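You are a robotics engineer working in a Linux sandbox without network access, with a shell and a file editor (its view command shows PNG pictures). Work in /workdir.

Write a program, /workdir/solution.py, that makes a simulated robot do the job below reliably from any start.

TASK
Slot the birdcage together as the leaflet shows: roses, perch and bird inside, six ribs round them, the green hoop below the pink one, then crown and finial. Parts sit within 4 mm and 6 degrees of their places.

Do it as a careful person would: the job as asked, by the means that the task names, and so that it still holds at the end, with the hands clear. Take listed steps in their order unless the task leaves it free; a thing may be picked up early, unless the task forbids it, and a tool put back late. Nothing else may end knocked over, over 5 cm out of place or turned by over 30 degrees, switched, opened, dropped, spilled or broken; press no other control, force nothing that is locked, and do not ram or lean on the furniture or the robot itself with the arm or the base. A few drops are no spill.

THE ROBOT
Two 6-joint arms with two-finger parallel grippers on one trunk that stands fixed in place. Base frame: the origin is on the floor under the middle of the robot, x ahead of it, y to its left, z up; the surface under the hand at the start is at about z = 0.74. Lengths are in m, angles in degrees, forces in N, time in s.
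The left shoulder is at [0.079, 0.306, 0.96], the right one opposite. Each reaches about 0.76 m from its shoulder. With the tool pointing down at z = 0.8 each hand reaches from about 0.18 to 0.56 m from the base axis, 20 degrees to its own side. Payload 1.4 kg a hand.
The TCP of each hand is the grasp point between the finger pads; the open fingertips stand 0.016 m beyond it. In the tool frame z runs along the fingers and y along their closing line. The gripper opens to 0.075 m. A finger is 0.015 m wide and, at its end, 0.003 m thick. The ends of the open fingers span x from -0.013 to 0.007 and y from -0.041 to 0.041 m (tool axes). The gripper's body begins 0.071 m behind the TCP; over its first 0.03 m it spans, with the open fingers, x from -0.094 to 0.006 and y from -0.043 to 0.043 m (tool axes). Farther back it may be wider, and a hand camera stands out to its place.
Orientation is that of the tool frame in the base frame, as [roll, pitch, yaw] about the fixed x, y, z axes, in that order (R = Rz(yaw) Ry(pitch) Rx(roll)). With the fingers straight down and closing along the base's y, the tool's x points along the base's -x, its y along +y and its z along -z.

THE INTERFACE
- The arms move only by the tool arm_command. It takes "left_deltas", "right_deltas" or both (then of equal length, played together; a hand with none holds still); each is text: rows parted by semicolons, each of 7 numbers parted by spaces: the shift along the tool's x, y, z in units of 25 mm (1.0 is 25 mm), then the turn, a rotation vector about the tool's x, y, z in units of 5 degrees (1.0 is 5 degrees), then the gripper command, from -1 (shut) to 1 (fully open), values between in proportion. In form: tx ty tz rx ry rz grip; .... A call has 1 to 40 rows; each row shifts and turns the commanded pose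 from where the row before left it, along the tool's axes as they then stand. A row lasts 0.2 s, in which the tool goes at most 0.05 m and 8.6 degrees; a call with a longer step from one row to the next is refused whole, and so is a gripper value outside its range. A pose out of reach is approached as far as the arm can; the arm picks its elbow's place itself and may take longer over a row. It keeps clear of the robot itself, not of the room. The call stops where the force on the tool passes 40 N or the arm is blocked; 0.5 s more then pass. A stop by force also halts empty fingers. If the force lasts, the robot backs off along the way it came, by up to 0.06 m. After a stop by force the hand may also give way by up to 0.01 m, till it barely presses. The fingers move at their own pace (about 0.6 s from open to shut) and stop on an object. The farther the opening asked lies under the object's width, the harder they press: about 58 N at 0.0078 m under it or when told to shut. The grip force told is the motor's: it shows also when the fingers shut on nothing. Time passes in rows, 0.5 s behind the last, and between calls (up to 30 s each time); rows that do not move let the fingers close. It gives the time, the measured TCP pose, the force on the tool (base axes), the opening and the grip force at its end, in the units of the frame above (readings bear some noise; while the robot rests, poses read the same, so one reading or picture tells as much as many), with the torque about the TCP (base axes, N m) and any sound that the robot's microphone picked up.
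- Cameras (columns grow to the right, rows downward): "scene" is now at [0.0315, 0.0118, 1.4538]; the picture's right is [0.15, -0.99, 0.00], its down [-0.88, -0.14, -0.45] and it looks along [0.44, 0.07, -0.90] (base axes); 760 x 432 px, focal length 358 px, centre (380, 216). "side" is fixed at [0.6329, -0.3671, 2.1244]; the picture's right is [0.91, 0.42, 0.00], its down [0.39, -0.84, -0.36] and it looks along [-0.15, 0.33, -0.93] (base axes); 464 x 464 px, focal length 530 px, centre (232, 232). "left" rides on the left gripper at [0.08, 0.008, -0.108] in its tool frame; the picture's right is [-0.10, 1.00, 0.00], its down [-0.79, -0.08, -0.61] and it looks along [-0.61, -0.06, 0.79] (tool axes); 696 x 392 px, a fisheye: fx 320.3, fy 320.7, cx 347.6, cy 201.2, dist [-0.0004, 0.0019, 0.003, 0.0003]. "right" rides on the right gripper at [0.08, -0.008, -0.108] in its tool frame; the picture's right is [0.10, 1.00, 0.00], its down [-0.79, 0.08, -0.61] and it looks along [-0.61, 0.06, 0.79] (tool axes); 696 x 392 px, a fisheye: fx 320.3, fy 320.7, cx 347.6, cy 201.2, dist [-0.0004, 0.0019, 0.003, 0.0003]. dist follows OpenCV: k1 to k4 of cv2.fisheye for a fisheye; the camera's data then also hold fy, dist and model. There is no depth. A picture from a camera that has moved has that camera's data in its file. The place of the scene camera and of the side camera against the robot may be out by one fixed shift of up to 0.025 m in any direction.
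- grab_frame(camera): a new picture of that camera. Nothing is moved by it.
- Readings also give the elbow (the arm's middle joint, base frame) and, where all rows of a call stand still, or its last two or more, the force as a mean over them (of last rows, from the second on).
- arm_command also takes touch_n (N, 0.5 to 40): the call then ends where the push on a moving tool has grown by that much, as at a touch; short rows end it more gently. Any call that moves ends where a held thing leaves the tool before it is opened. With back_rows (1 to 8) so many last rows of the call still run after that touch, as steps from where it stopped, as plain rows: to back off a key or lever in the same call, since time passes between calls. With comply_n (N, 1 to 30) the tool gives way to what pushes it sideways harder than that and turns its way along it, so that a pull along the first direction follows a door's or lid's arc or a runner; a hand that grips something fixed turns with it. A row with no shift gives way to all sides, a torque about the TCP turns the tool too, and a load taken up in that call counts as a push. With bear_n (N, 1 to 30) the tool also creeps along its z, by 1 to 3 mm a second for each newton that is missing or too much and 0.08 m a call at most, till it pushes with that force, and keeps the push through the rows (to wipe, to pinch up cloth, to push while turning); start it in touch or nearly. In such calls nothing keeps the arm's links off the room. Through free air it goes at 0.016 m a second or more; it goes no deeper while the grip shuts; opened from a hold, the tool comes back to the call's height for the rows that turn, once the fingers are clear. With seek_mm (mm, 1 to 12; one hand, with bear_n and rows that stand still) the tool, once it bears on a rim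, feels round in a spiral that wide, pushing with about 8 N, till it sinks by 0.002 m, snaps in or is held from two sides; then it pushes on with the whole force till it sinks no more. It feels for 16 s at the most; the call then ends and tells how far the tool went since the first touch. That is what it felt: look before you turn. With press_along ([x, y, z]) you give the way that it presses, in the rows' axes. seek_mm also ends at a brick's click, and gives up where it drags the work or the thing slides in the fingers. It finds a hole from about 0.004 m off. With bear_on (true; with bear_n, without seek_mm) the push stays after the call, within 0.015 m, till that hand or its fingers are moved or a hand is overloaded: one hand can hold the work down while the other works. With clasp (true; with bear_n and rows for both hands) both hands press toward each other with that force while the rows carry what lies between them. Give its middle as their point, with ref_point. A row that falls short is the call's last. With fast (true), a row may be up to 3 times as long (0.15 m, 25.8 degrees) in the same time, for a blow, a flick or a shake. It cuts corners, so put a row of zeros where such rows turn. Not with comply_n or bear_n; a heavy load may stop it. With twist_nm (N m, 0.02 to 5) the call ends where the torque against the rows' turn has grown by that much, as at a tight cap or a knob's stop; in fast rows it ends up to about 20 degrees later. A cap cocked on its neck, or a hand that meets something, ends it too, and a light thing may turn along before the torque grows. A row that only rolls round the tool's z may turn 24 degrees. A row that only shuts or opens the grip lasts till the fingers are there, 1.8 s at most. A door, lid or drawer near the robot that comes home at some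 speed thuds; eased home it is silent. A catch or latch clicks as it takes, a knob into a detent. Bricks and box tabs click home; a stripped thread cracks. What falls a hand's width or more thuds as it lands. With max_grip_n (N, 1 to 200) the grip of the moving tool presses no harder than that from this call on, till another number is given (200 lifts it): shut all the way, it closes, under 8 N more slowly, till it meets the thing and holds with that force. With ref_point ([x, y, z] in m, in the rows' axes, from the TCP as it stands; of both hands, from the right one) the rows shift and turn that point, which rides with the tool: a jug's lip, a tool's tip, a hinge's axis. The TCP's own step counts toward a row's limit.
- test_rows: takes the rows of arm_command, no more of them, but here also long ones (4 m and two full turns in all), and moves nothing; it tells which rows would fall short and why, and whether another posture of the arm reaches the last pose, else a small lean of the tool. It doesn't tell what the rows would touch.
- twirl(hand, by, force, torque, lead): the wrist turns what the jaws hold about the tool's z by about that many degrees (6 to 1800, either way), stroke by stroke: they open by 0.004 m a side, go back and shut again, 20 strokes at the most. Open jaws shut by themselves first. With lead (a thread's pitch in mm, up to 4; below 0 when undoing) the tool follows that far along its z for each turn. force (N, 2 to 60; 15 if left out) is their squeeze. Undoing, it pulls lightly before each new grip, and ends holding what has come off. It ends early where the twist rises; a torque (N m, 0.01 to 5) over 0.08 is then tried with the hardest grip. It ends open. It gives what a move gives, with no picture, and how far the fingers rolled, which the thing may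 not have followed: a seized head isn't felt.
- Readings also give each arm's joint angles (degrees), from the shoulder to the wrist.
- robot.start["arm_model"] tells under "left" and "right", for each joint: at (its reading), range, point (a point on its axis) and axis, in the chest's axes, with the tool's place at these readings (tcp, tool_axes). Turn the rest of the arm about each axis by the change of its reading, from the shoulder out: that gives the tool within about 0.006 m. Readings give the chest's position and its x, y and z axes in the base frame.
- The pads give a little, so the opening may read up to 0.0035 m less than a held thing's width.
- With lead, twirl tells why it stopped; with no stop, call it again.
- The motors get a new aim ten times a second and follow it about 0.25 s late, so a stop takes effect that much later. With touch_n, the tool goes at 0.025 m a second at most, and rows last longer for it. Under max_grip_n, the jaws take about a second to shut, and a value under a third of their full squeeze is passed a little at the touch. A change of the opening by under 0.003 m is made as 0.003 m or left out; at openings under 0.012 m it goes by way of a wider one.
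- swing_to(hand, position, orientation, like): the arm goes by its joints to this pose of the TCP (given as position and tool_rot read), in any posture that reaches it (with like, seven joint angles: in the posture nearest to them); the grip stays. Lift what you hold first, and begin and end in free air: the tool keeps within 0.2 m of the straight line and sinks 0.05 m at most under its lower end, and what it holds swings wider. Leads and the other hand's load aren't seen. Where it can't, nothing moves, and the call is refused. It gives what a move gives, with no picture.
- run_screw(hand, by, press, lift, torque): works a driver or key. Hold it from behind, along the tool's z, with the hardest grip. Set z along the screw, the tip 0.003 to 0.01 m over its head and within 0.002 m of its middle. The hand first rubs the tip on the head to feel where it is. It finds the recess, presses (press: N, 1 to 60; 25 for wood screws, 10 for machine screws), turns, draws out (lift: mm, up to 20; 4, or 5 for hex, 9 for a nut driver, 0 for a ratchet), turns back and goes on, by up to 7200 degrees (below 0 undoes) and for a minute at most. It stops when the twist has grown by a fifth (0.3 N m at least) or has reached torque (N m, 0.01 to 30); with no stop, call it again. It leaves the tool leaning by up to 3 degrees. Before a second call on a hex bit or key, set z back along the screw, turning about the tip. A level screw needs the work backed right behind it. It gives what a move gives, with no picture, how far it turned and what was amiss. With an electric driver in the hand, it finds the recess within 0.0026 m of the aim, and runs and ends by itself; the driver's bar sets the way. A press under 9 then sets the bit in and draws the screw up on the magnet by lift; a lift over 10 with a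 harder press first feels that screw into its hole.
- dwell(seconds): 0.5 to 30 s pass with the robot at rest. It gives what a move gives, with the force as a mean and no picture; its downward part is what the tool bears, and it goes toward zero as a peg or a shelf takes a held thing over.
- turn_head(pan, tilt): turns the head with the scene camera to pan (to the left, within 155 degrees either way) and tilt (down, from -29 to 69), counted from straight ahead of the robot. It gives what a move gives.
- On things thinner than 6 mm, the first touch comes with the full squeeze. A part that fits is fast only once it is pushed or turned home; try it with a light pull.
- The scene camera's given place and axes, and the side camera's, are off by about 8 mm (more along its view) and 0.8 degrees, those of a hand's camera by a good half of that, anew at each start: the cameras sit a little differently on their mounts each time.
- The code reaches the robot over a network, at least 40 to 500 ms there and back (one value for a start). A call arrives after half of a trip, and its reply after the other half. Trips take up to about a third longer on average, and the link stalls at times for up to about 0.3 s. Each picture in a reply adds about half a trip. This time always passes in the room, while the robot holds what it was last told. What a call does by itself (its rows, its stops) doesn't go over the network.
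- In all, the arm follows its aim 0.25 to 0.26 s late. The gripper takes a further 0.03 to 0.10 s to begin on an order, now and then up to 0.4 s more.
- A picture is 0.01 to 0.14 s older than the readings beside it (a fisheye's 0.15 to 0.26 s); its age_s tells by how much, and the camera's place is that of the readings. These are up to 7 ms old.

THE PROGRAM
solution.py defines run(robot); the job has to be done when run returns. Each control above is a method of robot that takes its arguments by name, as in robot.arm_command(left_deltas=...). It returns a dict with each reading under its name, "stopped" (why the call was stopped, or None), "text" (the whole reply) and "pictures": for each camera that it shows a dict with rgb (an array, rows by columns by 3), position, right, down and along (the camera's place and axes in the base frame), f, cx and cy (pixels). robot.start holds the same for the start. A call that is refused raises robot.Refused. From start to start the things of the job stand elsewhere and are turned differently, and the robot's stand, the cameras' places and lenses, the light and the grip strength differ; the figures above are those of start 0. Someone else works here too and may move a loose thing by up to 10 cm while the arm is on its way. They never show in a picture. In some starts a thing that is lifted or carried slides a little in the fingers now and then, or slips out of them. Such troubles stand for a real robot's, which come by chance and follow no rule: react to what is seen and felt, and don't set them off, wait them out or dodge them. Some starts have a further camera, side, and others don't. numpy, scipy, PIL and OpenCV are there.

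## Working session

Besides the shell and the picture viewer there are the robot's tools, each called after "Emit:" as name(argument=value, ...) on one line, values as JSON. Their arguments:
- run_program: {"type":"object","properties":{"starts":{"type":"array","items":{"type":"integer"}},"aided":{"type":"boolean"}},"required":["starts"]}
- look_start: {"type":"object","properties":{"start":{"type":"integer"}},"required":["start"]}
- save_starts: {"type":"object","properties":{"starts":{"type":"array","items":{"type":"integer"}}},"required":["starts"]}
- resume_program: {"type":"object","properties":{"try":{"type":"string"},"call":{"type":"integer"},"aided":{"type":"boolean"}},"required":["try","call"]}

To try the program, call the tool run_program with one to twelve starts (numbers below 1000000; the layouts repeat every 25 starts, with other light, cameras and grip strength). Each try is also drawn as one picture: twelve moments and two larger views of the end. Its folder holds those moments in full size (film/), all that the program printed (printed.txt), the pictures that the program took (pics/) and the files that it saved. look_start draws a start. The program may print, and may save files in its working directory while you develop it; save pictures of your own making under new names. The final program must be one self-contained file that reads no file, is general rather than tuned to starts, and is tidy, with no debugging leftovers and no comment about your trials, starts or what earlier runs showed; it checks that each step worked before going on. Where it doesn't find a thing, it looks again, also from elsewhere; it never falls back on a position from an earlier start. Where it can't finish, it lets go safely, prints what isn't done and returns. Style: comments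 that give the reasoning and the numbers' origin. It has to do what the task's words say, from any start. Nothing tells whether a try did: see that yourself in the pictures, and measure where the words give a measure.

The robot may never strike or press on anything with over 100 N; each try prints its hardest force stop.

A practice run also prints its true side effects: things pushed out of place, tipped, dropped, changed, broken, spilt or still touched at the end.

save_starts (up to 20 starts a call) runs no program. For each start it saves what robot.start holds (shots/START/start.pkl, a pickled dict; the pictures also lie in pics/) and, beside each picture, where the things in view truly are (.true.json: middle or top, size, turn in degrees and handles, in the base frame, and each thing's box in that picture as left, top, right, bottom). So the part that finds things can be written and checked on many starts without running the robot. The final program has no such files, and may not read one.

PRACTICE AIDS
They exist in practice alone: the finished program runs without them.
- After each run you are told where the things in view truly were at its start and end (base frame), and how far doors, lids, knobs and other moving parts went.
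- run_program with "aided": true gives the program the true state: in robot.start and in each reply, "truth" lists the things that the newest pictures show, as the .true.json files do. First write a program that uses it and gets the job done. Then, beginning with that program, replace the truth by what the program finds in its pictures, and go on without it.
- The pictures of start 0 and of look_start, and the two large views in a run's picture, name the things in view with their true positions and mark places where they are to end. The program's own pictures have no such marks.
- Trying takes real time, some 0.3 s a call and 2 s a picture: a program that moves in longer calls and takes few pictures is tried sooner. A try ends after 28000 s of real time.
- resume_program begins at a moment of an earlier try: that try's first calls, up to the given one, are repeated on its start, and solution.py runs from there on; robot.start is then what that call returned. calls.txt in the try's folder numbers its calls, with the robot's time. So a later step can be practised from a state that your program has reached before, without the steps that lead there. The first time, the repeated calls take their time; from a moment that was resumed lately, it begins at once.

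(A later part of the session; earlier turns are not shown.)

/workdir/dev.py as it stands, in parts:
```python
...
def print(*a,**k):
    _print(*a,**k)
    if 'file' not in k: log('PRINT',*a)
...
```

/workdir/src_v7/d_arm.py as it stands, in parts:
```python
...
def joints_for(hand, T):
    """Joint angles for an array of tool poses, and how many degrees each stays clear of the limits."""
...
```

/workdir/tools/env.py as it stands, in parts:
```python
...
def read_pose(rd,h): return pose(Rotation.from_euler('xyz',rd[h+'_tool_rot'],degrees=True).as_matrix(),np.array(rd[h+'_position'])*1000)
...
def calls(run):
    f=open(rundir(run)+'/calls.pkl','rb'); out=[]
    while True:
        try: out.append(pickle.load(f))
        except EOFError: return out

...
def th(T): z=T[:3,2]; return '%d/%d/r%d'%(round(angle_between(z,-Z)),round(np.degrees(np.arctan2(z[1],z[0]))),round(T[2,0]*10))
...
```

View /workdir/runs/021_start35/film.png

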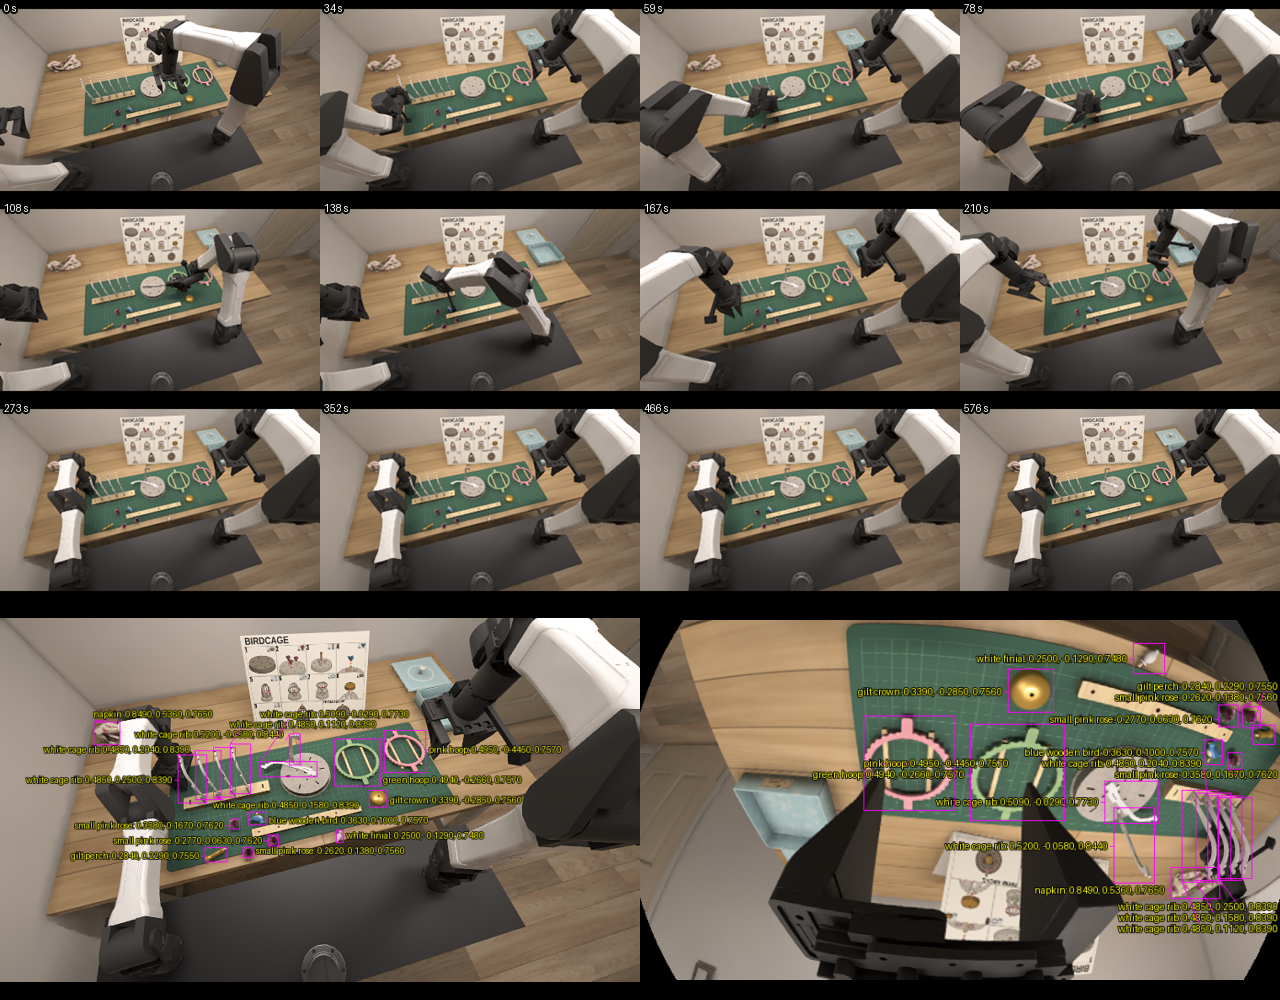

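```bash
cd /workdir && export OMP_NUM_THREADS=1 OPENBLAS_NUM_THREADS=1 && cat src/d_arm.py && cat > tools/t80.py <<'E'
# joints of calls a..b
exec(open('/workdir/tools/env.py').read())
C=calls(sys.argv[1]); a,b=int(sys.argv[2]),int(sys.argv[3])
for i in range(a-1,b):
    n,k,r=C[i]
    if n!='arm_command': continue
    h='left' if 'left_deltas' in k else 'right'; T=read_pose(r,h); q,reach=joints_for(h,T)
    print(i+1,h[0],k[h+'_deltas'].count(';')+1,T[:3,3].round(),th(T),'q',np.array(r[h+'_joint angles']),'ik',q.round(),'reach %.0f'%reach,'elbow',(np.array(r[h+'_elbow'])*1000).round(),'F',np.array(r[h+'_wrist_force']).round(),(r['stopped'] or '')[:60],[v for x,v in r.items() if 'reach' in x])
E
python tools/t80.py 21s35 84 122
```

```text
# ----------------------------------------------------------------------------------------------
# The arms. Link lengths are those of robot.start["arm_model"]; poses here are in the base frame.
# Joints: azimuth, shoulder, elbow, wrist pitch, wrist yaw, roll.
# ----------------------------------------------------------------------------------------------

HANDS = ("left", "right")
OTHER = {"left": "right", "right": "left"}
SHOULDER = {"left": np.array([60.0, 300, 960]), "right": np.array([60.0, -300, 960])}
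SHOULDER_OUT, UPPER_ARM, WRIST_LINK = 20, 264, 74
FOREARM, FOREARM_BEND = np.hypot(245, 60), np.arctan2(60, 245)
WRIST_TO_TCP = np.array([44, 0, 166.3])
JOINT_LOW = np.array([-140, -88, 14, -88, -88, -118.0])   # an elbow under 14 degrees is past stretched
JOINT_HIGH = np.array([140, 118, 175, 88, 88, 118.0])
# The true angles less their readings, up to 10 degrees, as learnt from pictures. The robot's limits go by the readings.
MISREAD = {hand: np.zeros(6) for hand in HANDS}


def about(axis, radians):
    """Rotation matrices about one coordinate axis, for an array of angles."""
    c, s = np.cos(radians), np.sin(radians)
    i, j = (axis + 1) % 3, (axis + 2) % 3
    R = np.zeros(np.shape(radians) + (3, 3))
    R[..., axis, axis], R[..., i, i], R[..., j, j], R[..., j, i], R[..., i, j] = 1, c, c, s, -s
    return R


def joints_for(hand, T):
    """Joint angles for an array of tool poses, and how many degrees each stays clear of the limits."""
    R, wrist = T[..., :3, :3], T[..., :3, 3] - T[..., :3, :3] @ WRIST_TO_TCP - SHOULDER[hand]
    azimuth = np.arctan2(wrist[..., 1], wrist[..., 0])
    R = about(2, -azimuth) @ R
    yaw, pitch = np.arcsin(np.clip(R[..., 1, 2], -1, 1)), np.arctan2(-R[..., 2, 2], R[..., 0, 2])
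    out = np.hypot(wrist[..., 0], wrist[..., 1]) - SHOULDER_OUT - WRIST_LINK * np.cos(pitch)
    up = wrist[..., 2] + WRIST_LINK * np.sin(pitch)
    span = np.hypot(out, up)
    inner = np.arccos(np.clip((UPPER_ARM ** 2 + FOREARM ** 2 - span ** 2) / (2 * UPPER_ARM * FOREARM), -1, 1))
    shoulder = np.arctan2(out, up) - np.arctan2(FOREARM * np.sin(inner), UPPER_ARM - FOREARM * np.cos(inner))
    elbow = np.pi - inner + FOREARM_BEND
    rest = about(1, -np.pi / 2) @ about(2, -yaw) @ about(1, -pitch) @ R
    q = np.degrees(np.stack([azimuth, shoulder, elbow, pitch - shoulder - elbow + np.pi / 2, yaw,
                             np.arctan2(rest[..., 1, 0], rest[..., 0, 0])], -1))
    room = np.minimum(q - JOINT_LOW - np.maximum(MISREAD[hand], 0), JOINT_HIGH + np.minimum(MISREAD[hand], 0) - q)
    room[..., 2] -= 15 * (q[..., 2] < 60)                 # near full stretch a few mm cost many degrees
    return q, room.min(-1)


def chain(hand, joints):
    """For an array of postures: a point on each joint's axis, the axes, and the tool's pose."""
    q = np.moveaxis(np.radians(joints), -1, 0)
    slope, pitch = q[1] + q[2] - np.pi / 2 - FOREARM_BEND, q[1] + q[2] + q[3] - np.pi / 2
    plane = about(2, q[0])
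    falls = np.stack([0 * slope, 0 * slope, q[1] - np.pi / 2, slope, pitch, pitch], -1)
    links = about(1, falls)[..., 0] * np.array([0, SHOULDER_OUT, UPPER_ARM, FOREARM, WRIST_LINK, 0])[:, None]
    points = SHOULDER[hand] + np.cumsum(links, -2) @ np.swapaxes(plane, -1, -2)
    wrist = plane @ about(1, pitch)
    T = np.zeros(np.shape(pitch) + (4, 4))
    T[..., :3, :3] = wrist @ about(2, q[4]) @ about(1, np.pi / 2) @ about(2, q[5])
    T[..., :3, 3], T[..., 3, 3] = points[..., 5, :] + T[..., :3, :3] @ WRIST_TO_TCP, 1
    axes = np.stack([plane[..., 2], plane[..., 1], plane[..., 1], plane[..., 1], wrist[..., 2], T[..., :3, 2]], -2)
    return points, axes, T


def tool_turn(towards, tilt, roll=0.0):
    """The tool leaning from straight down towards a heading, its camera behind and below when roll is 0."""
    return turn(Z * towards) @ turn(-Y * tilt) @ turn(Y * 180) @ turn(Z * roll)


class ArmError:
    """Learns, from located pictures, how far the true tool pose lies from the one that the motors tell.

    A Gaussian process in the base frame: joint offsets, sag under gravity and a shift of the whole board explain
    most of it; a part that is smooth in the posture and a part that fades with travel take the rest."""

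    def __init__(self, hand, read):
        self.hand, self.sights, self.solved = hand, [], None
        self.last_joints, self.travel, self.play = joints_for(hand, read)[0], 0.0, 0.0

    def _after(self, joints):
        """The degrees travelled in all, and the side to which the azimuth's gear play (0.3 degrees) is taken up."""
        change = joints - self.last_joints
        return self.travel + np.abs(change).max(), np.clip(self.play + change[0] / 0.15, -1, 1)

    def moved_to(self, read):
        joints = joints_for(self.hand, read)[0]
        (self.travel, self.play), self.last_joints = self._after(joints), joints

    def _terms(self, read):
        joints = joints_for(self.hand, read)[0]
        points, axes, T = chain(self.hand, joints)
        J = np.c_[np.radians(np.cross(axes, T[:3, 3] - points)), axes].T
        masses = np.array([points[2], points[3], carry(T, [-44, 0, -100])])
        carried = np.array([[0, 0, 0], [1.5, 1, 1], [0, 1, 1], [0, 0, 1], [0, 0, 1], [0, 0, 0.3]])
        load = (np.einsum("jmk,jk->jm", np.cross(masses - points[:, None], -Z), axes) * carried).sum(1)
        whole = np.eye(6)
        whole[:3, 3:] = np.radians(np.cross(np.eye(3), T[:3, 3] - SHOULDER[self.hand])).T
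        travel, play = self._after(joints)
        linear = np.c_[2.0 * J, J * load / [1, 1000, 500, 150, 150, 40], whole * [10, 10, 4, 0.7, 0.7, 1],
                       np.kron(np.eye(2), T[:3, :3]) * [0.7, 0.7, 0.7, 0.3, 0.3, 0.3], 0.1 * play * J[:, 0]]
        return joints, travel, linear, np.c_[J * [0.5, 0.5, 0.7, 1, 1, 1], np.diag([2.5, 2.5, 2.5, 0.2, 0.2, 0.2])]

    @staticmethod
    def _kernel(a, b):
        apart = np.sum(((a[0][:, None] - b[0]) / 35) ** 2, -1)
        near = 0.2 ** 2 * np.exp(-0.5 * apart) + 0.15 ** 2 * np.exp(-np.abs(a[1][:, None] - b[1]) / 60)
        return (np.concatenate(a[2]) @ np.concatenate(b[2]).T
                + np.kron(near, np.ones((6, 6))) * (np.concatenate(a[3]) @ np.concatenate(b[3]).T))

    def learn(self, read, true, covariance):
        self.sights = self.sights[-39:] + [(*self._terms(read), step_between(read, true), covariance)]
        known = [np.array(column) for column in zip(*self.sights)]
        gain = np.linalg.inv(self._kernel(known, known) + block_diag(*known[5]))
        self.solved = known, gain, gain @ known[4].ravel()

    def mean_shift(self):
        return np.mean([sight[4][:3] for sight in self.sights] or [np.zeros(3)], 0)

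    def true_pose(self, read):
        """The likeliest true pose for a reading, and its covariance."""
        here = [np.array([term]) for term in self._terms(read)]
        if self.solved is None:
            return read, self._kernel(here, here)
        known, gain, weights = self.solved
        link = self._kernel(here, known)
        return nudged(read, link @ weights), self._kernel(here, here) - link @ gain @ link.T

    def reading_for(self, true):
        read = true
        for _ in range(3):
            read = nudged(read, step_between(self.true_pose(read)[0], true))
        return read
84 r 1 [468. -89. 987.] 25/73/r-4 q [ 23.9  36.3   0.   54.9  71.9  71.7 -36.7] ik [ 24.  36.  55.  72.  18. -37.] reach 16 elbow [ 221. -229. 1173.] F [-2. -0. -1.]  []
85 r 1 [467. -89. 985.] 25/73/r-4 q [ 23.9  36.2   0.   55.6  71.6  71.7 -36.7] ik [ 24.  36.  56.  72.  18. -37.] reach 16 elbow [ 221. -229. 1173.] F [3. 0. 1.]  []
86 r 12 [ 292. -382. 1016.] 9/3/r-2 q [-18.5  -4.1   0.   99.4  76.   86.6 -18.8] ik [-18.  -4.  99.  76.   3. -19.] reach 12 elbow [  61. -300. 1223.] F [ 1. -1.  0.]  []
90 l 7 [265. 199. 983.] 18/-168/r3 q [17.4 12.7  0.  95.  87.7 81.4 13.1] ik [-17.  13.  95.  88.  -9. -13.] reach 0 elbow [ 134.  277. 1218.] F [1. 0. 1.]  ['row 5 (row 5: joint 4 at its end (1 is at the shoulder); short by 0.009 m and 1.0 degrees)']
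91 r 8 [ 255. -182.  970.] 13/179/r2 q [ 23.3   9.5   0.  100.1  82.2  84.8  22.2] ik [ 23.  10. 100.  82.   5.  22.] reach 6 elbow [ 118. -275. 1220.] F [-0.  0.  0.]  []
93 l 6 [277. 265. 979.] 17/-165/r3 q [ 4.6 12.5  0.  96.2 87.6 84.5  1.8] ik [-5. 12. 96. 88. -6. -2.] reach 0 elbow [ 137.  294. 1218.] F [ 2. -1.  0.]  ['row 2 (row 2: joint 4 at its end (1 is at the shoulder); short by 0.01 m and 0.0 degrees)']
94 r 8 [ 260. -402.  972.] 13/179/r2 q [-20.1   9.1   0.  100.2  82.8  94.2 -19.7] ik [-20.   9. 100.  83.  -4. -20.] reach 5 elbow [ 118. -321. 1221.] F [ 0. -0.  0.]  []
96 l 11 [329. 135. 975.] 10/177/r1 q [ 31.4  27.6   0.   73.3  88.   85.4 -16.8] ik [-31.  28.  73.  88.  -5.  17.] reach 0 elbow [ 182.  226. 1194.] F [-2.  1. -0.]  ['row 8 (row 8: joint 4 at its end (1 is at the shoulder); short by 0.025 m and 6.0 degrees)']
97 l 8 [ 283.  368. 1014.] 7/-45/r-1 q [-17.4  -1.9   0.   98.2  80.6  84.  -19.9] ik [17. -2. 98. 81. -6. 20.] reach 7 elbow [  71.  303. 1224.] F [0. 1. 0.]  []
98 r 11 [323. -63. 973.] 1/169/r0 q [ 43.8  28.7   0.   70.2  81.6  89.2 -16.9] ik [ 44.  29.  70.  82.   1. -17.] reach 6 elbow [ 166. -198. 1192.] F [-3. -2. -1.]  []
100 l 11 [414. 323. 969.] 13/-101/r-2 q [ -2.9  24.1   0.   76.6  82.6  77.2 -76.3] ik [  3.  24.  77.  83. -13.  76.] reach 5 elbow [ 188.  306. 1201.] F [-1. -1. -1.]  []
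102 r 9 [ 418. -329.  970.] 9/76/r-2 q [ -2.3  20.4   0.   81.7  76.   80.7 -72.5] ik [ -2.  20.  82.  76.   9. -72.] reach 12 elbow [ 172. -305. 1208.] F [-1.  0. -2.]  []
104 l 17 [389. 247. 975.] 8/-144/r1 q [ 0.5 23.9  0.  78.4 83.9 85.5 56.5] ik [ -1.  24.  78.  84.  -5. -56.] reach 4 elbow [ 187.  299. 1201.] F [-3. -1. -1.]  []
106 r 17 [ 396. -249.  969.] 1/107/r0 q [ 1.7 19.4  0.  84.4 76.4 89.2 60.9] ik [ 2. 19. 84. 76.  1. 61.] reach 12 elbow [ 168. -297. 1209.] F [ 2. -1.  0.]  []
108 l 18 [550.  16. 873.] 29/-18/r-5 q [31.3 56.3  0.  47.7 48.  96.2  9.3] ik [-31.  56.  48.  48.   6.  -9.] reach 19 elbow [ 265.  176. 1107.] F [-1.  1. -0.]  []
110 r 13 [470. -82. 909.] 48/30/r-7 q [ 27.4  15.4   0.  114.6   2.4  87.8  -1. ] ik [ 27.  15. 115.   2.   2.  -1.] reach 60 elbow [ 140. -259. 1215.] F [ 2.  1. -1.]  []
112 r 13 [ 290. -381. 1014.] 10/2/r-2 q [-18.3  -4.7   0.  100.3  75.5  86.8 -18.5] ik [-18.  -5. 100.  75.   3. -19.] reach 13 elbow [  58. -299. 1223.] F [ 0.  0. -1.]  []
113 l 30 [555.  79. 808.] 30/-96/r-5 q [ 19.   79.1   0.   16.4  76.7  60.7 -60.7] ik [-19.  80.  14.  78. -29.  61.] reach -15 elbow [ 324.  209. 1010.] F [-1.  1.  1.]  []
115 l 38 [625.   2. 852.] 44/-66/r-7 q [ 23.4  79.1   0.   12.5  53.4  62.1 -47.7] ik [-23.  79.  14.  53. -28.  48.] reach -15 elbow [ 316.  189. 1010.] F [ 0. -1.  2.]  ['row 7 (row 7: the arm is stretched; short by 0.011 m and 2.0 degrees)']
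116 l 30 [ 613.  322. 1041.] 39/-19/r-6 q [ -4.7  57.6   0.    8.3  77.6  75.  -27.4] ik [  5.  52.  20.  72. -15.  27.] reach -9 elbow [ 302.  320. 1102.] F [21.  4. 16.] stopped in row 24 (left hand): the force on the tool passed  []
117 l 10 [608. 341. 974.] 30/-22/r-5 q [ -6.4  60.6   0.   15.9  76.3  76.1 -26.4] ik [  6.  59.  18.  75. -14.  26.] reach -11 elbow [ 308.  328. 1090.] F [-20.  -1.  -9.] stopped in row 3 (left hand): the arm was blocked; the comma []
118 l 10 [596. 339. 848.] 20/-39/r-3 q [ -6.4  69.6   0.   25.4  71.   76.1 -26.2] ik [  6.  69.  26.  71. -14.  26.] reach -3 elbow [ 326.  330. 1052.] F [-247.  -32.  -64.] stopped in row 1 (left hand): the force on the tool passed i []
119 l 11 [506. 332. 738.] 10/-175/r2 q [ -2.3  79.8   0.   32.8  77.4  89.4 -20.9] ik [ 2. 80. 33. 77. -1. 21.] reach 4 elbow [ 340.  311. 1007.] F [-723.  -31.  115.] stopped in row 1 (left hand): the force on the tool passed i []
120 l 14 [505. 332. 738.] 10/-175/r2 q [ -2.3  79.8   0.   32.8  77.5  89.6 -20.9] ik [ 2. 80. 33. 77. -0. 21.] reach 4 elbow [ 340.  311. 1007.] F [-726.  -30.  118.] stopped in row 1 (left hand): the force on the tool passed i []
121 l 14 [505. 333. 738.] 10/-176/r2 q [ -2.3  79.8   0.   32.8  77.5  89.6 -20.9] ik [ 2. 80. 33. 77. -0. 21.] reach 4 elbow [ 340.  311. 1007.] F [-728.  -31.  119.] stopped in row 1 (left hand): the force on the tool passed i []
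122 l 14 [505. 333. 738.] 10/-176/r2 q [ -2.3  79.8   0.   32.8  77.5  89.7 -21. ] ik [ 2. 80. 33. 77. -0. 21.] reach 4 elbow [ 340.  311. 1007.] F [-731.  -31.  120.] stopped in row 1 (left hand): the force on the tool passed i []
```

```bash
cd /workdir && for s in 76 69; do echo == $s; grep -nE "DROP|FILL|  pick |=sight|PRINT|=search|ABAND|hand_over|insert|put_down|=verify|SHORT|CAGE" runs/021_start$s/log.txt | cut -c1-190 ; done
```

```text
== 76
8:   47    =search lost []
9:   47 FILL 5 rib t=8
11:   48   pick rib at [-14.3 145.3  20. ] tilt 0.1 yaw -179.8: r w4 @[1, 0, 70] 45/0/r-7 open 22.0 c1.1
14:   85    =sight True [-13.3 145.7  20.1] tilt 0.7 yaw -179.2
22:  118   insert r w4 @[0, 0, 69] 45/89/r-7 open 22 c7.7
24:  139 DROP at [ -6.2 -56.2  85.3] tilt 7.0 yaw -95.3
28:  151 PRINT Trying again, as test drop
35:  188    =search lost []
38:  188   pick rib at [  9.9 -28.5  27.9] tilt 90.1 yaw -45.6 axis 44: r w18 @[5, -10, 21] 45/47/r-7 open 24.0 c8.6
41:  231    =sight True [ 11.5 -26.9  29.6] tilt 91.4 yaw -45.4 axis 45
50:  256   hand_over giver 55/99/r-4 [-91.  -3.  83.] taker l w4 @[-4, 0, 102] 48/-49/r-2 open 22 c5.4 c8.1
66:  342   insert l w4 @[-6, 0, 103] 75/30/r10 open 22 c4.6
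96:  508    =verify rib off [0.5 0.3]
97:  508 FILL 6 rib t=128
99:  508   pick rib at [-14.3 191.   20.1] tilt 0.1 yaw -179.7: r w4 @[1, 0, 45] 60/0/r-9 open 22.0 c1.1
105:  553    =sight True [-12.4 191.5  19.5] tilt 1.0 yaw -179.5
114:  582   insert r w4 @[0, 0, 45] 59/89/r-9 open 22 c10.0
116:  616 DROP at [  0.4 -58.4  73.2] tilt 0.2 yaw -90.2
120:  632 PRINT Trying again, as test drop
153:  911    =search lost ['rib']
164:  948   pick rib at [-14.  236.5  20.2] tilt 0.3 yaw -179.6: l w4 @[1, 0, 70] 45/0/r-7 open 22.0 c1.1
167:  962    =sight True [-17.3 237.2  20.9] tilt 2.7 yaw 179.6
174:  985   insert l w4 @[0, 0, 68] 47/-90/r-7 open 22 c6.8
176: 1003 DROP at [ -1.4 112.   60.6] tilt 7.6 yaw 111.2
180: 1017 PRINT Trying again, as test drop
190: 1030   pick rib at [-13.8 282.6  20.2] tilt 0.3 yaw -179.6: l w4 @[1, 0, 45] 60/0/r-9 open 22.0 c1.3
193: 1042    =sight True [-13.6 283.   20.3] tilt 0.4 yaw 179.6
200: 1060   insert l w4 @[0, 0, 45] 60/-89/r-9 open 22 c6.8
202: 1073 DROP at [  3.4 119.2  79.9] tilt 5.7 yaw 100.5
206: 1084 PRINT Trying again, as test drop
216: 1097   pick rib at [-14.1 328.8  20.2] tilt 0.2 yaw -179.6: l w4 @[-3, 0, 95] 45/1/r-7 open 22.0 c1.1
219: 1109    =sight True [-14.1 329.   20.5] tilt 0.1 yaw 179.5
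226: 1124   insert l w4 @[-3, 0, 94] 45/-88/r-7 open 22 c7.2
228: 1131 DROP at [ -2.2 288.6  87. ] tilt 3.1 yaw 162.9
232: 1138 PRINT Trying again, as test drop
242: 1150   pick rib at [-13.7 374.9  20.1] tilt 0.2 yaw -179.9: l w4 @[7, 0, 22] 45/0/r-7 open 22.0 c1.7
245: 1159    =sight True [-14.2 375.2  20.4] tilt 0.4 yaw 179.6
253: 1174   insert l w4 @[6, 0, 23] 46/-90/r-7 open 22 c6.8
255: 1181 DROP at [ 21.9 258.3  78.8] tilt 5.6 yaw 143.4
259: 1189 PRINT Trying again, as test drop
271: 1245    =search lost ['rib', 'rib', 'rib', 'rib']
281: 1267   pick rib at [ -2.7 258.8  34. ] tilt 97.3 yaw 44.4 axis -47: l w12.5 @[2, -1, 56] 24/-64/r-4 open 30.5 c2.5
284: 1279    =sight False None
285: 1279 PRINT Trying again, as the rib is no longer where it was
296: 1335    =search lost ['rib', 'rib', 'rib', 'rib']
306: 1358   pick rib at [ -4.8 259.3  35.3] tilt 97.2 yaw 44.5 axis -46: l w18 @[5, 9, 20] 11/-88/r-1 open 36.0 c3.1
309: 1368    =sight True [ 13.3 270.8  21.6] tilt 92.3 yaw 38.8 axis -51
311: 1368   pick rib at [ 13.3 270.8  21.6] tilt 92.3 yaw 38.8 axis -51: l w14 @[1, -1, 73] 28/-49/r-5 open 32.0 c2.9
314: 1377    =sight True [ 17.8 265.8  13.2] tilt 87.9 yaw 38.5 axis -52
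320: 1401 PRINT Trying again, as the fingers shut to 0 mm on the rib
329: 1411   pick rib at [ 17.8 265.8  13.2] tilt 87.9 yaw 38.5 axis -52: l w18 @[5, -1, 20] 17/-54/r-3 open 36.0 c3.0
332: 1420    =sight True [ 19.4 264.7  11.4] tilt 87.2 yaw 38.1 axis -52
340: 1444   hand_over giver 55/-101/r-7 [-85.  82.  82.] taker r w4 @[-6, 0, 115] 50/77/r1 open 22 c2.8 c5.4
356: 1555   insert r w4 @[-6, 0, 115] 30/-30/r-5 open 22 c2.1
385: 1717    =verify rib off [1.3 0.3]
392: 1758    =search lost ['rib', 'rib', 'rib']
393: 1758 FILL 7 rib t=545
395: 1759   pick rib at [ 20.3 207.1   8. ] tilt 81.3 yaw 7.2 axis -81: l w12.5 @[2, 10, 56] 40/-95/r-6 open 30.5 c3.4
398: 1798    =sight True [ 20.6 208.    8. ] tilt 81.1 yaw 7.9 axis -81
403: 1822 PRINT Trying again, as the fingers shut to 0 mm on the rib
414: 1843   pick rib at [ 20.6 208.    8. ] tilt 81.1 yaw 7.9 axis -81: l w18 @[5, 10, 20] 40/-92/r-6 open 36.0 c4.6
417: 1854    =sight True [ 19.8 207.8   8.9] tilt 82.2 yaw 5.0 axis -84
423: 1880 PRINT Trying again, as the fingers shut to 0 mm on the rib
433: 1892   pick rib at [ 19.8 207.8   8.9] tilt 82.2 yaw 5.0 axis -84: l w14 @[1, -1, 73] 38/-95/r-6 open 32.0 c4.7
436: 1904    =sight True [ 19.8 207.1   8.1] tilt 82.0 yaw 4.9 axis -84
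443: 1929   hand_over giver 75/-41/r0 [-88. -76. 121.] taker r w4 @[-6, 0, 115] 53/86/r8 open 22 c2.8 c6.2
461: 2070   insert r w4 @[-5, 0, 115] 45/90/r-7 open 22 c2.0
499: 2376 PRINT Trying again, as the rib meets something over its place
503: 2380   insert r w4 @[-5, 0, 113] 47/89/r-7 open 22 c4.0
535: 2527    =verify rib off [1.5 0.6]
550: 2653    =search lost ['rib', 'rib']
561: 2695 FILL 8 rib t=762
563: 2696   pick rib at [ 27.5 151.6   3.8] tilt 86.3 yaw -155.2 axis -65: l w12.5 @[2, -10, 56] 34/-72/r-6 open 30.5 c3.3
568: 2714    =sight True [ 30.1 150.2   8. ] tilt 90.4 yaw -154.5 axis -65
574: 2730 PRINT Trying again, as the fingers shut to 0 mm on the rib
586: 2750   pick rib at [ 30.1 150.2   8. ] tilt 90.4 yaw -154.5 axis -65: l w18 @[5, -10, 20] 30/-67/r-5 open 36.0 c3.5
589: 2764    =sight True [ 32.5 142.9   5.3] tilt 91.4 yaw -154.1 axis -64
591: 2765   pick rib at [ 32.5 142.9   5.3] tilt 91.4 yaw -154.1 axis -64: l w18 @[5, -10, 20] 29/-62/r-5 open 36.0 c3.4
594: 2772    =sight True [ 33.5 140.1   6.2] tilt 91.8 yaw -153.6 axis -64
600: 2794 PRINT Trying again, as the fingers shut to 0 mm on the rib
611: 2808   pick rib at [ 33.5 140.1   6.2] tilt 91.8 yaw -153.6 axis -64: l w18 @[5, -10, 20] 28/-61/r-5 open 36.0 c5.3
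614: 2820    =sight True [ 33.4 144.    5.3] tilt 91.4 yaw -151.8 axis -62
623: 2855   hand_over giver 75/-81/r-5 [-86. -76.  81.] taker r w4 @[-1, 0, 70] 29/95/r2 open 22 c1.4 c3.9
641: 2993   insert r w4 @[-1, 0, 69] 62/29/r-9 open 22 c1.4
673: 3146    =verify rib off [5.4 3.2]
706: 3403    =search lost ['rib', 'rib']
738: 3621    =search lost ['rib', 'rib']
== 69
8:   45    =search lost []
9:   45 FILL 5 rib t=8
11:   47   pick rib at [-14.  144.8  20. ] tilt 0.2 yaw -179.6: r w4 @[5, 0, 50] 60/0/r-9 open 22.0 c2.6
14:   83    =sight True [-12.7 145.4  19.7] tilt 1.1 yaw -179.9
23:  113   insert r w4 @[4, 0, 51] 60/89/r-9 open 22 c6.7
25:  134 DROP at [-20.  -13.1  71.7] tilt 23.1 yaw -115.0 axis 56
29:  146 PRINT Trying again, as test drop
44:  240    =search lost []
54:  282    =sight True [ 1.4 -6.  27.5] tilt 90.2 yaw -41.7 axis 48
55:  282 PRINT Trying again, as neither hand can get at the rib
58:  282   pick rib at [ 1.4 -6.  27.5] tilt 90.2 yaw -41.7 axis 48: r w18 @[5, -10, 21] 45/49/r-7 open 24.0 c9.0
63:  306    =sight True [ 1.2 -6.7 27.5] tilt 90.2 yaw -41.6 axis 48
69:  329 PRINT Trying again, as the fingers shut to 0 mm on the rib
72:  329   pick rib at [ 1.2 -6.7 27.5] tilt 90.2 yaw -41.6 axis 48: r w14 @[1, -10, 74] 45/49/r-7 open 24.0 c7.9
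75:  337    =sight False [65.6 74.3  7.4] tilt 92.8 yaw -27.0 axis 63
76:  337 PRINT Trying again, as the rib is no longer where it was
85:  368    =sight False [-6.5 -9.6 30.5] tilt 91.9 yaw -37.6 axis 52
86:  368 PRINT Trying again, as neither hand can get at the rib
89:  369   pick rib at [-6.5 -9.6 30.5] tilt 91.9 yaw -37.6 axis 52: r w12.5 @[2, -10, 57] 43/56/r-7 open 30.5 c5.6
93:  401    =sight True [-5.4 -9.  29.4] tilt 91.3 yaw -37.2 axis 53
103:  432   hand_over giver 75/79/r-5 [-138.  -20.   83.] taker l w4 @[1, 0, 96] 31/-65/r1 open 22 c4.3 c6.9
120:  529   insert l w4 @[2, 0, 96] 75/30/r-10 open 22 c4.2
149:  677    =verify rib off [1.2 0.8]
150:  677 FILL 6 rib t=179
152:  678   pick rib at [-14.1 190.8  20.1] tilt 0.3 yaw -179.7: r w4 @[3, 0, 74] 75/0/r-10 open 22.0 c3.0
158:  711    =sight True [-14.  191.5  20.1] tilt 0.6 yaw -179.3
166:  737   insert r w4 @[3, 0, 73] 74/89/r-10 open 22 c11.3
169:  764 DROP at [-41.4 -11.6 137.2] tilt 17.7 yaw -105.2
173:  776 PRINT Trying again, as test drop
184:  847    =search lost []
194:  878   pick rib at [-129.2   33.2   25.3] tilt 98.8 yaw -42.9 axis 48: l w18 @[5, -10, 21] 36/51/r-6 open 36.0 c3.0
198:  906    =sight False None
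199:  906 PRINT Trying again, as the rib is no longer where it was
209:  973    =search lost []
219:  999   pick rib at [-130.6   33.3   26.6] tilt 99.3 yaw -43.5 axis 47: l w18 @[5, 1, 21] 36/50/r-6 open 36.0 c5.5
223: 1024    =sight False None
224: 1024 PRINT Trying again, as the rib is no longer where it was
230: 1044    =search lost []
240: 1070   pick rib at [-112.7   28.     4.4] tilt 85.4 yaw -29.3 axis 60: l w14 @[1, -9, 73] 13/-154/r2 open 32.0 c3.9
243: 1085    =sight True [-115.7   24.8   12.5] tilt 95.0 yaw -36.7 axis 54
245: 1086   pick rib at [-115.7   24.8   12.5] tilt 95.0 yaw -36.7 axis 54: l w18 @[5, -10, 21] 41/62/r-6 open 28.0 c11.0
250: 1101    =sight True [-116.3   24.1   11.4] tilt 94.4 yaw -36.8 axis 54
256: 1111 PRINT Trying again, as the fingers shut to 0 mm on the rib
266: 1125   pick rib at [-116.3   24.1   11.4] tilt 94.4 yaw -36.8 axis 54: l w18 @[5, -10, 21] 41/60/r-6 open 28.0 c12.4
270: 1136    =sight True [-116.1   24.3    6.8] tilt 92.1 yaw -36.4 axis 54
276: 1146 PRINT Trying again, as the fingers shut to 0 mm on the rib
286: 1160   pick rib at [-116.1   24.3    6.8] tilt 92.1 yaw -36.4 axis 54: l w18 @[5, -10, 21] 43/56/r-7 open 28.0 c12.2
290: 1172    =sight True [-115.2   25.6    5.7] tilt 91.6 yaw -36.3 axis 54
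299: 1187   hand_over giver 35/-81/r-6 [-138.  -97.   83.] taker r w14 @[1, -1, 73] 38/102/r6 open 32 c6.5 c11.0
316: 1250   insert r w14 @[2, -2, 73] 60/59/r-9 open 32 c1.4
339: 1335    =verify rib off [0.7 2.3]
340: 1335 FILL 7 rib t=438
342: 1336   pick rib at [-13.8 375.1  20.1] tilt 0.1 yaw -179.7: l w4 @[1, 0, 45] 60/0/r-9 open 22.0 c1.1
345: 1347    =sight True [-14.4 375.3  20.3] tilt 0.0 yaw 179.7
353: 1364   insert l w4 @[0, 0, 44] 60/30/r-9 open 22 c3.4
356: 1395 DROP at [-38.3   2.  102.8] tilt 4.6 yaw -150.2
360: 1403 PRINT Trying again, as test drop
375: 1482    =search lost []
392: 1563    =sight False None
393: 1563 PRINT Trying again, as neither hand can get at the rib
426: 1874    =search lost ['rib']
438: 1913   pick rib at [-13.7 236.9  20.1] tilt 0.4 yaw -179.4: l w4 @[1, 0, 70] 45/1/r-7 open 22.0 c1.1
441: 1931    =sight True [-14.5 237.3  20.5] tilt 0.1 yaw 179.7
450: 1956   insert l w4 @[0, 0, 70] 45/31/r-7 open 22 c3.5
453: 1991 DROP at [-39.   -5.   91.4] tilt 3.4 yaw -152.5
457: 2002 PRINT Trying again, as test drop
469: 2023   pick rib at [-13.8 282.9  20.1] tilt 0.2 yaw -179.9: l w4 @[-3, 0, 95] 45/0/r-7 open 22.0 c1.1
473: 2048    =sight True [-14.4 283.3  20.3] tilt 0.2 yaw 179.6
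481: 2077   insert l w4 @[-2, 0, 95] 44/31/r-7 open 22 c4.3
483: 2101 DROP at [-13.4 114.1  99.3] tilt 8.5 yaw -163.1
487: 2114 PRINT Trying again, as test drop
499: 2137   pick rib at [-14.  328.9  20. ] tilt 0.2 yaw -179.9: l w4 @[7, 0, 22] 45/0/r-7 open 22.0 c1.6
502: 2154    =sight True [-14.5 329.1  20.4] tilt 0.3 yaw 179.5
510: 2174   insert l w4 @[7, 0, 20] 45/30/r-7 open 22 c3.6
513: 2206 DROP at [-49.9 -28.1 134.8] tilt 0.6 yaw -150.0
517: 2218 PRINT Trying again, as test drop
541: 2368    =search lost ['rib', 'rib', 'rib']
552: 2422   pick rib at [ 65.4 124.3   2.5] tilt 90.0 yaw -74.5 axis 15: l w18 @[5, -10, 20] 30/19/r-5 open 36.0 c5.0
555: 2464    =sight True [ 66.6 124.9   4.1] tilt 91.4 yaw -74.5 axis 16
565: 2511   hand_over giver 55/-101/r-4 [-135.  -18.   82.] taker r w4 @[1, 0, 70] 58/93/r5 open 22 c1.4 c4.1
569: 2598 PRINT Trying again, as the left hand was stopped on its way: stopped in row 33 (left hand): the force on the tool passed its limit at 56 N (the readings are from after the stop); t
573: 2603   hand_over giver 55/-101/r-7 [-137.  -98.   82.] taker r w4 @[1, 0, 70] 59/60/r1 open 22 c1.4 c4.1
575: 2623 PRINT Trying again, as the left hand was stopped on its way: stopped in row 4 (left hand): the force on the tool passed its limit at 41 N (the readings are from after the stop); th
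579: 2630   hand_over giver 55/-81/r-7 [-134.   62.   82.] taker r w4 @[1, 0, 70] 59/81/r1 open 22 c1.4 c4.1
590: 2759      #374 arm l 1 {'max_grip_n': 200} F [-1. -0.  0.] w 35.1/0N  SHORT row 1 (row 1: the arm can't take that pose from this posture; short by 0.0 m and 4.0 degrees)
597: 2806   insert r w4 @[8, 0, 76] 49/89/r-8 open 22 c1.0
694: 3660 PRINT Trying again, as the rib doesn't go into its place
698: 3662   insert r w4 @[8, 0, 79] 50/89/r-8 open 22 c3.0
799: 4172 PRINT Trying again, as the rib doesn't go into its place
803: 4174   insert r w4 @[8, 0, 79] 51/90/r-8 open 22 c5.1
891: 4727 PRINT Trying again, as the rib doesn't go into its place
892: 4727   put_down 
```

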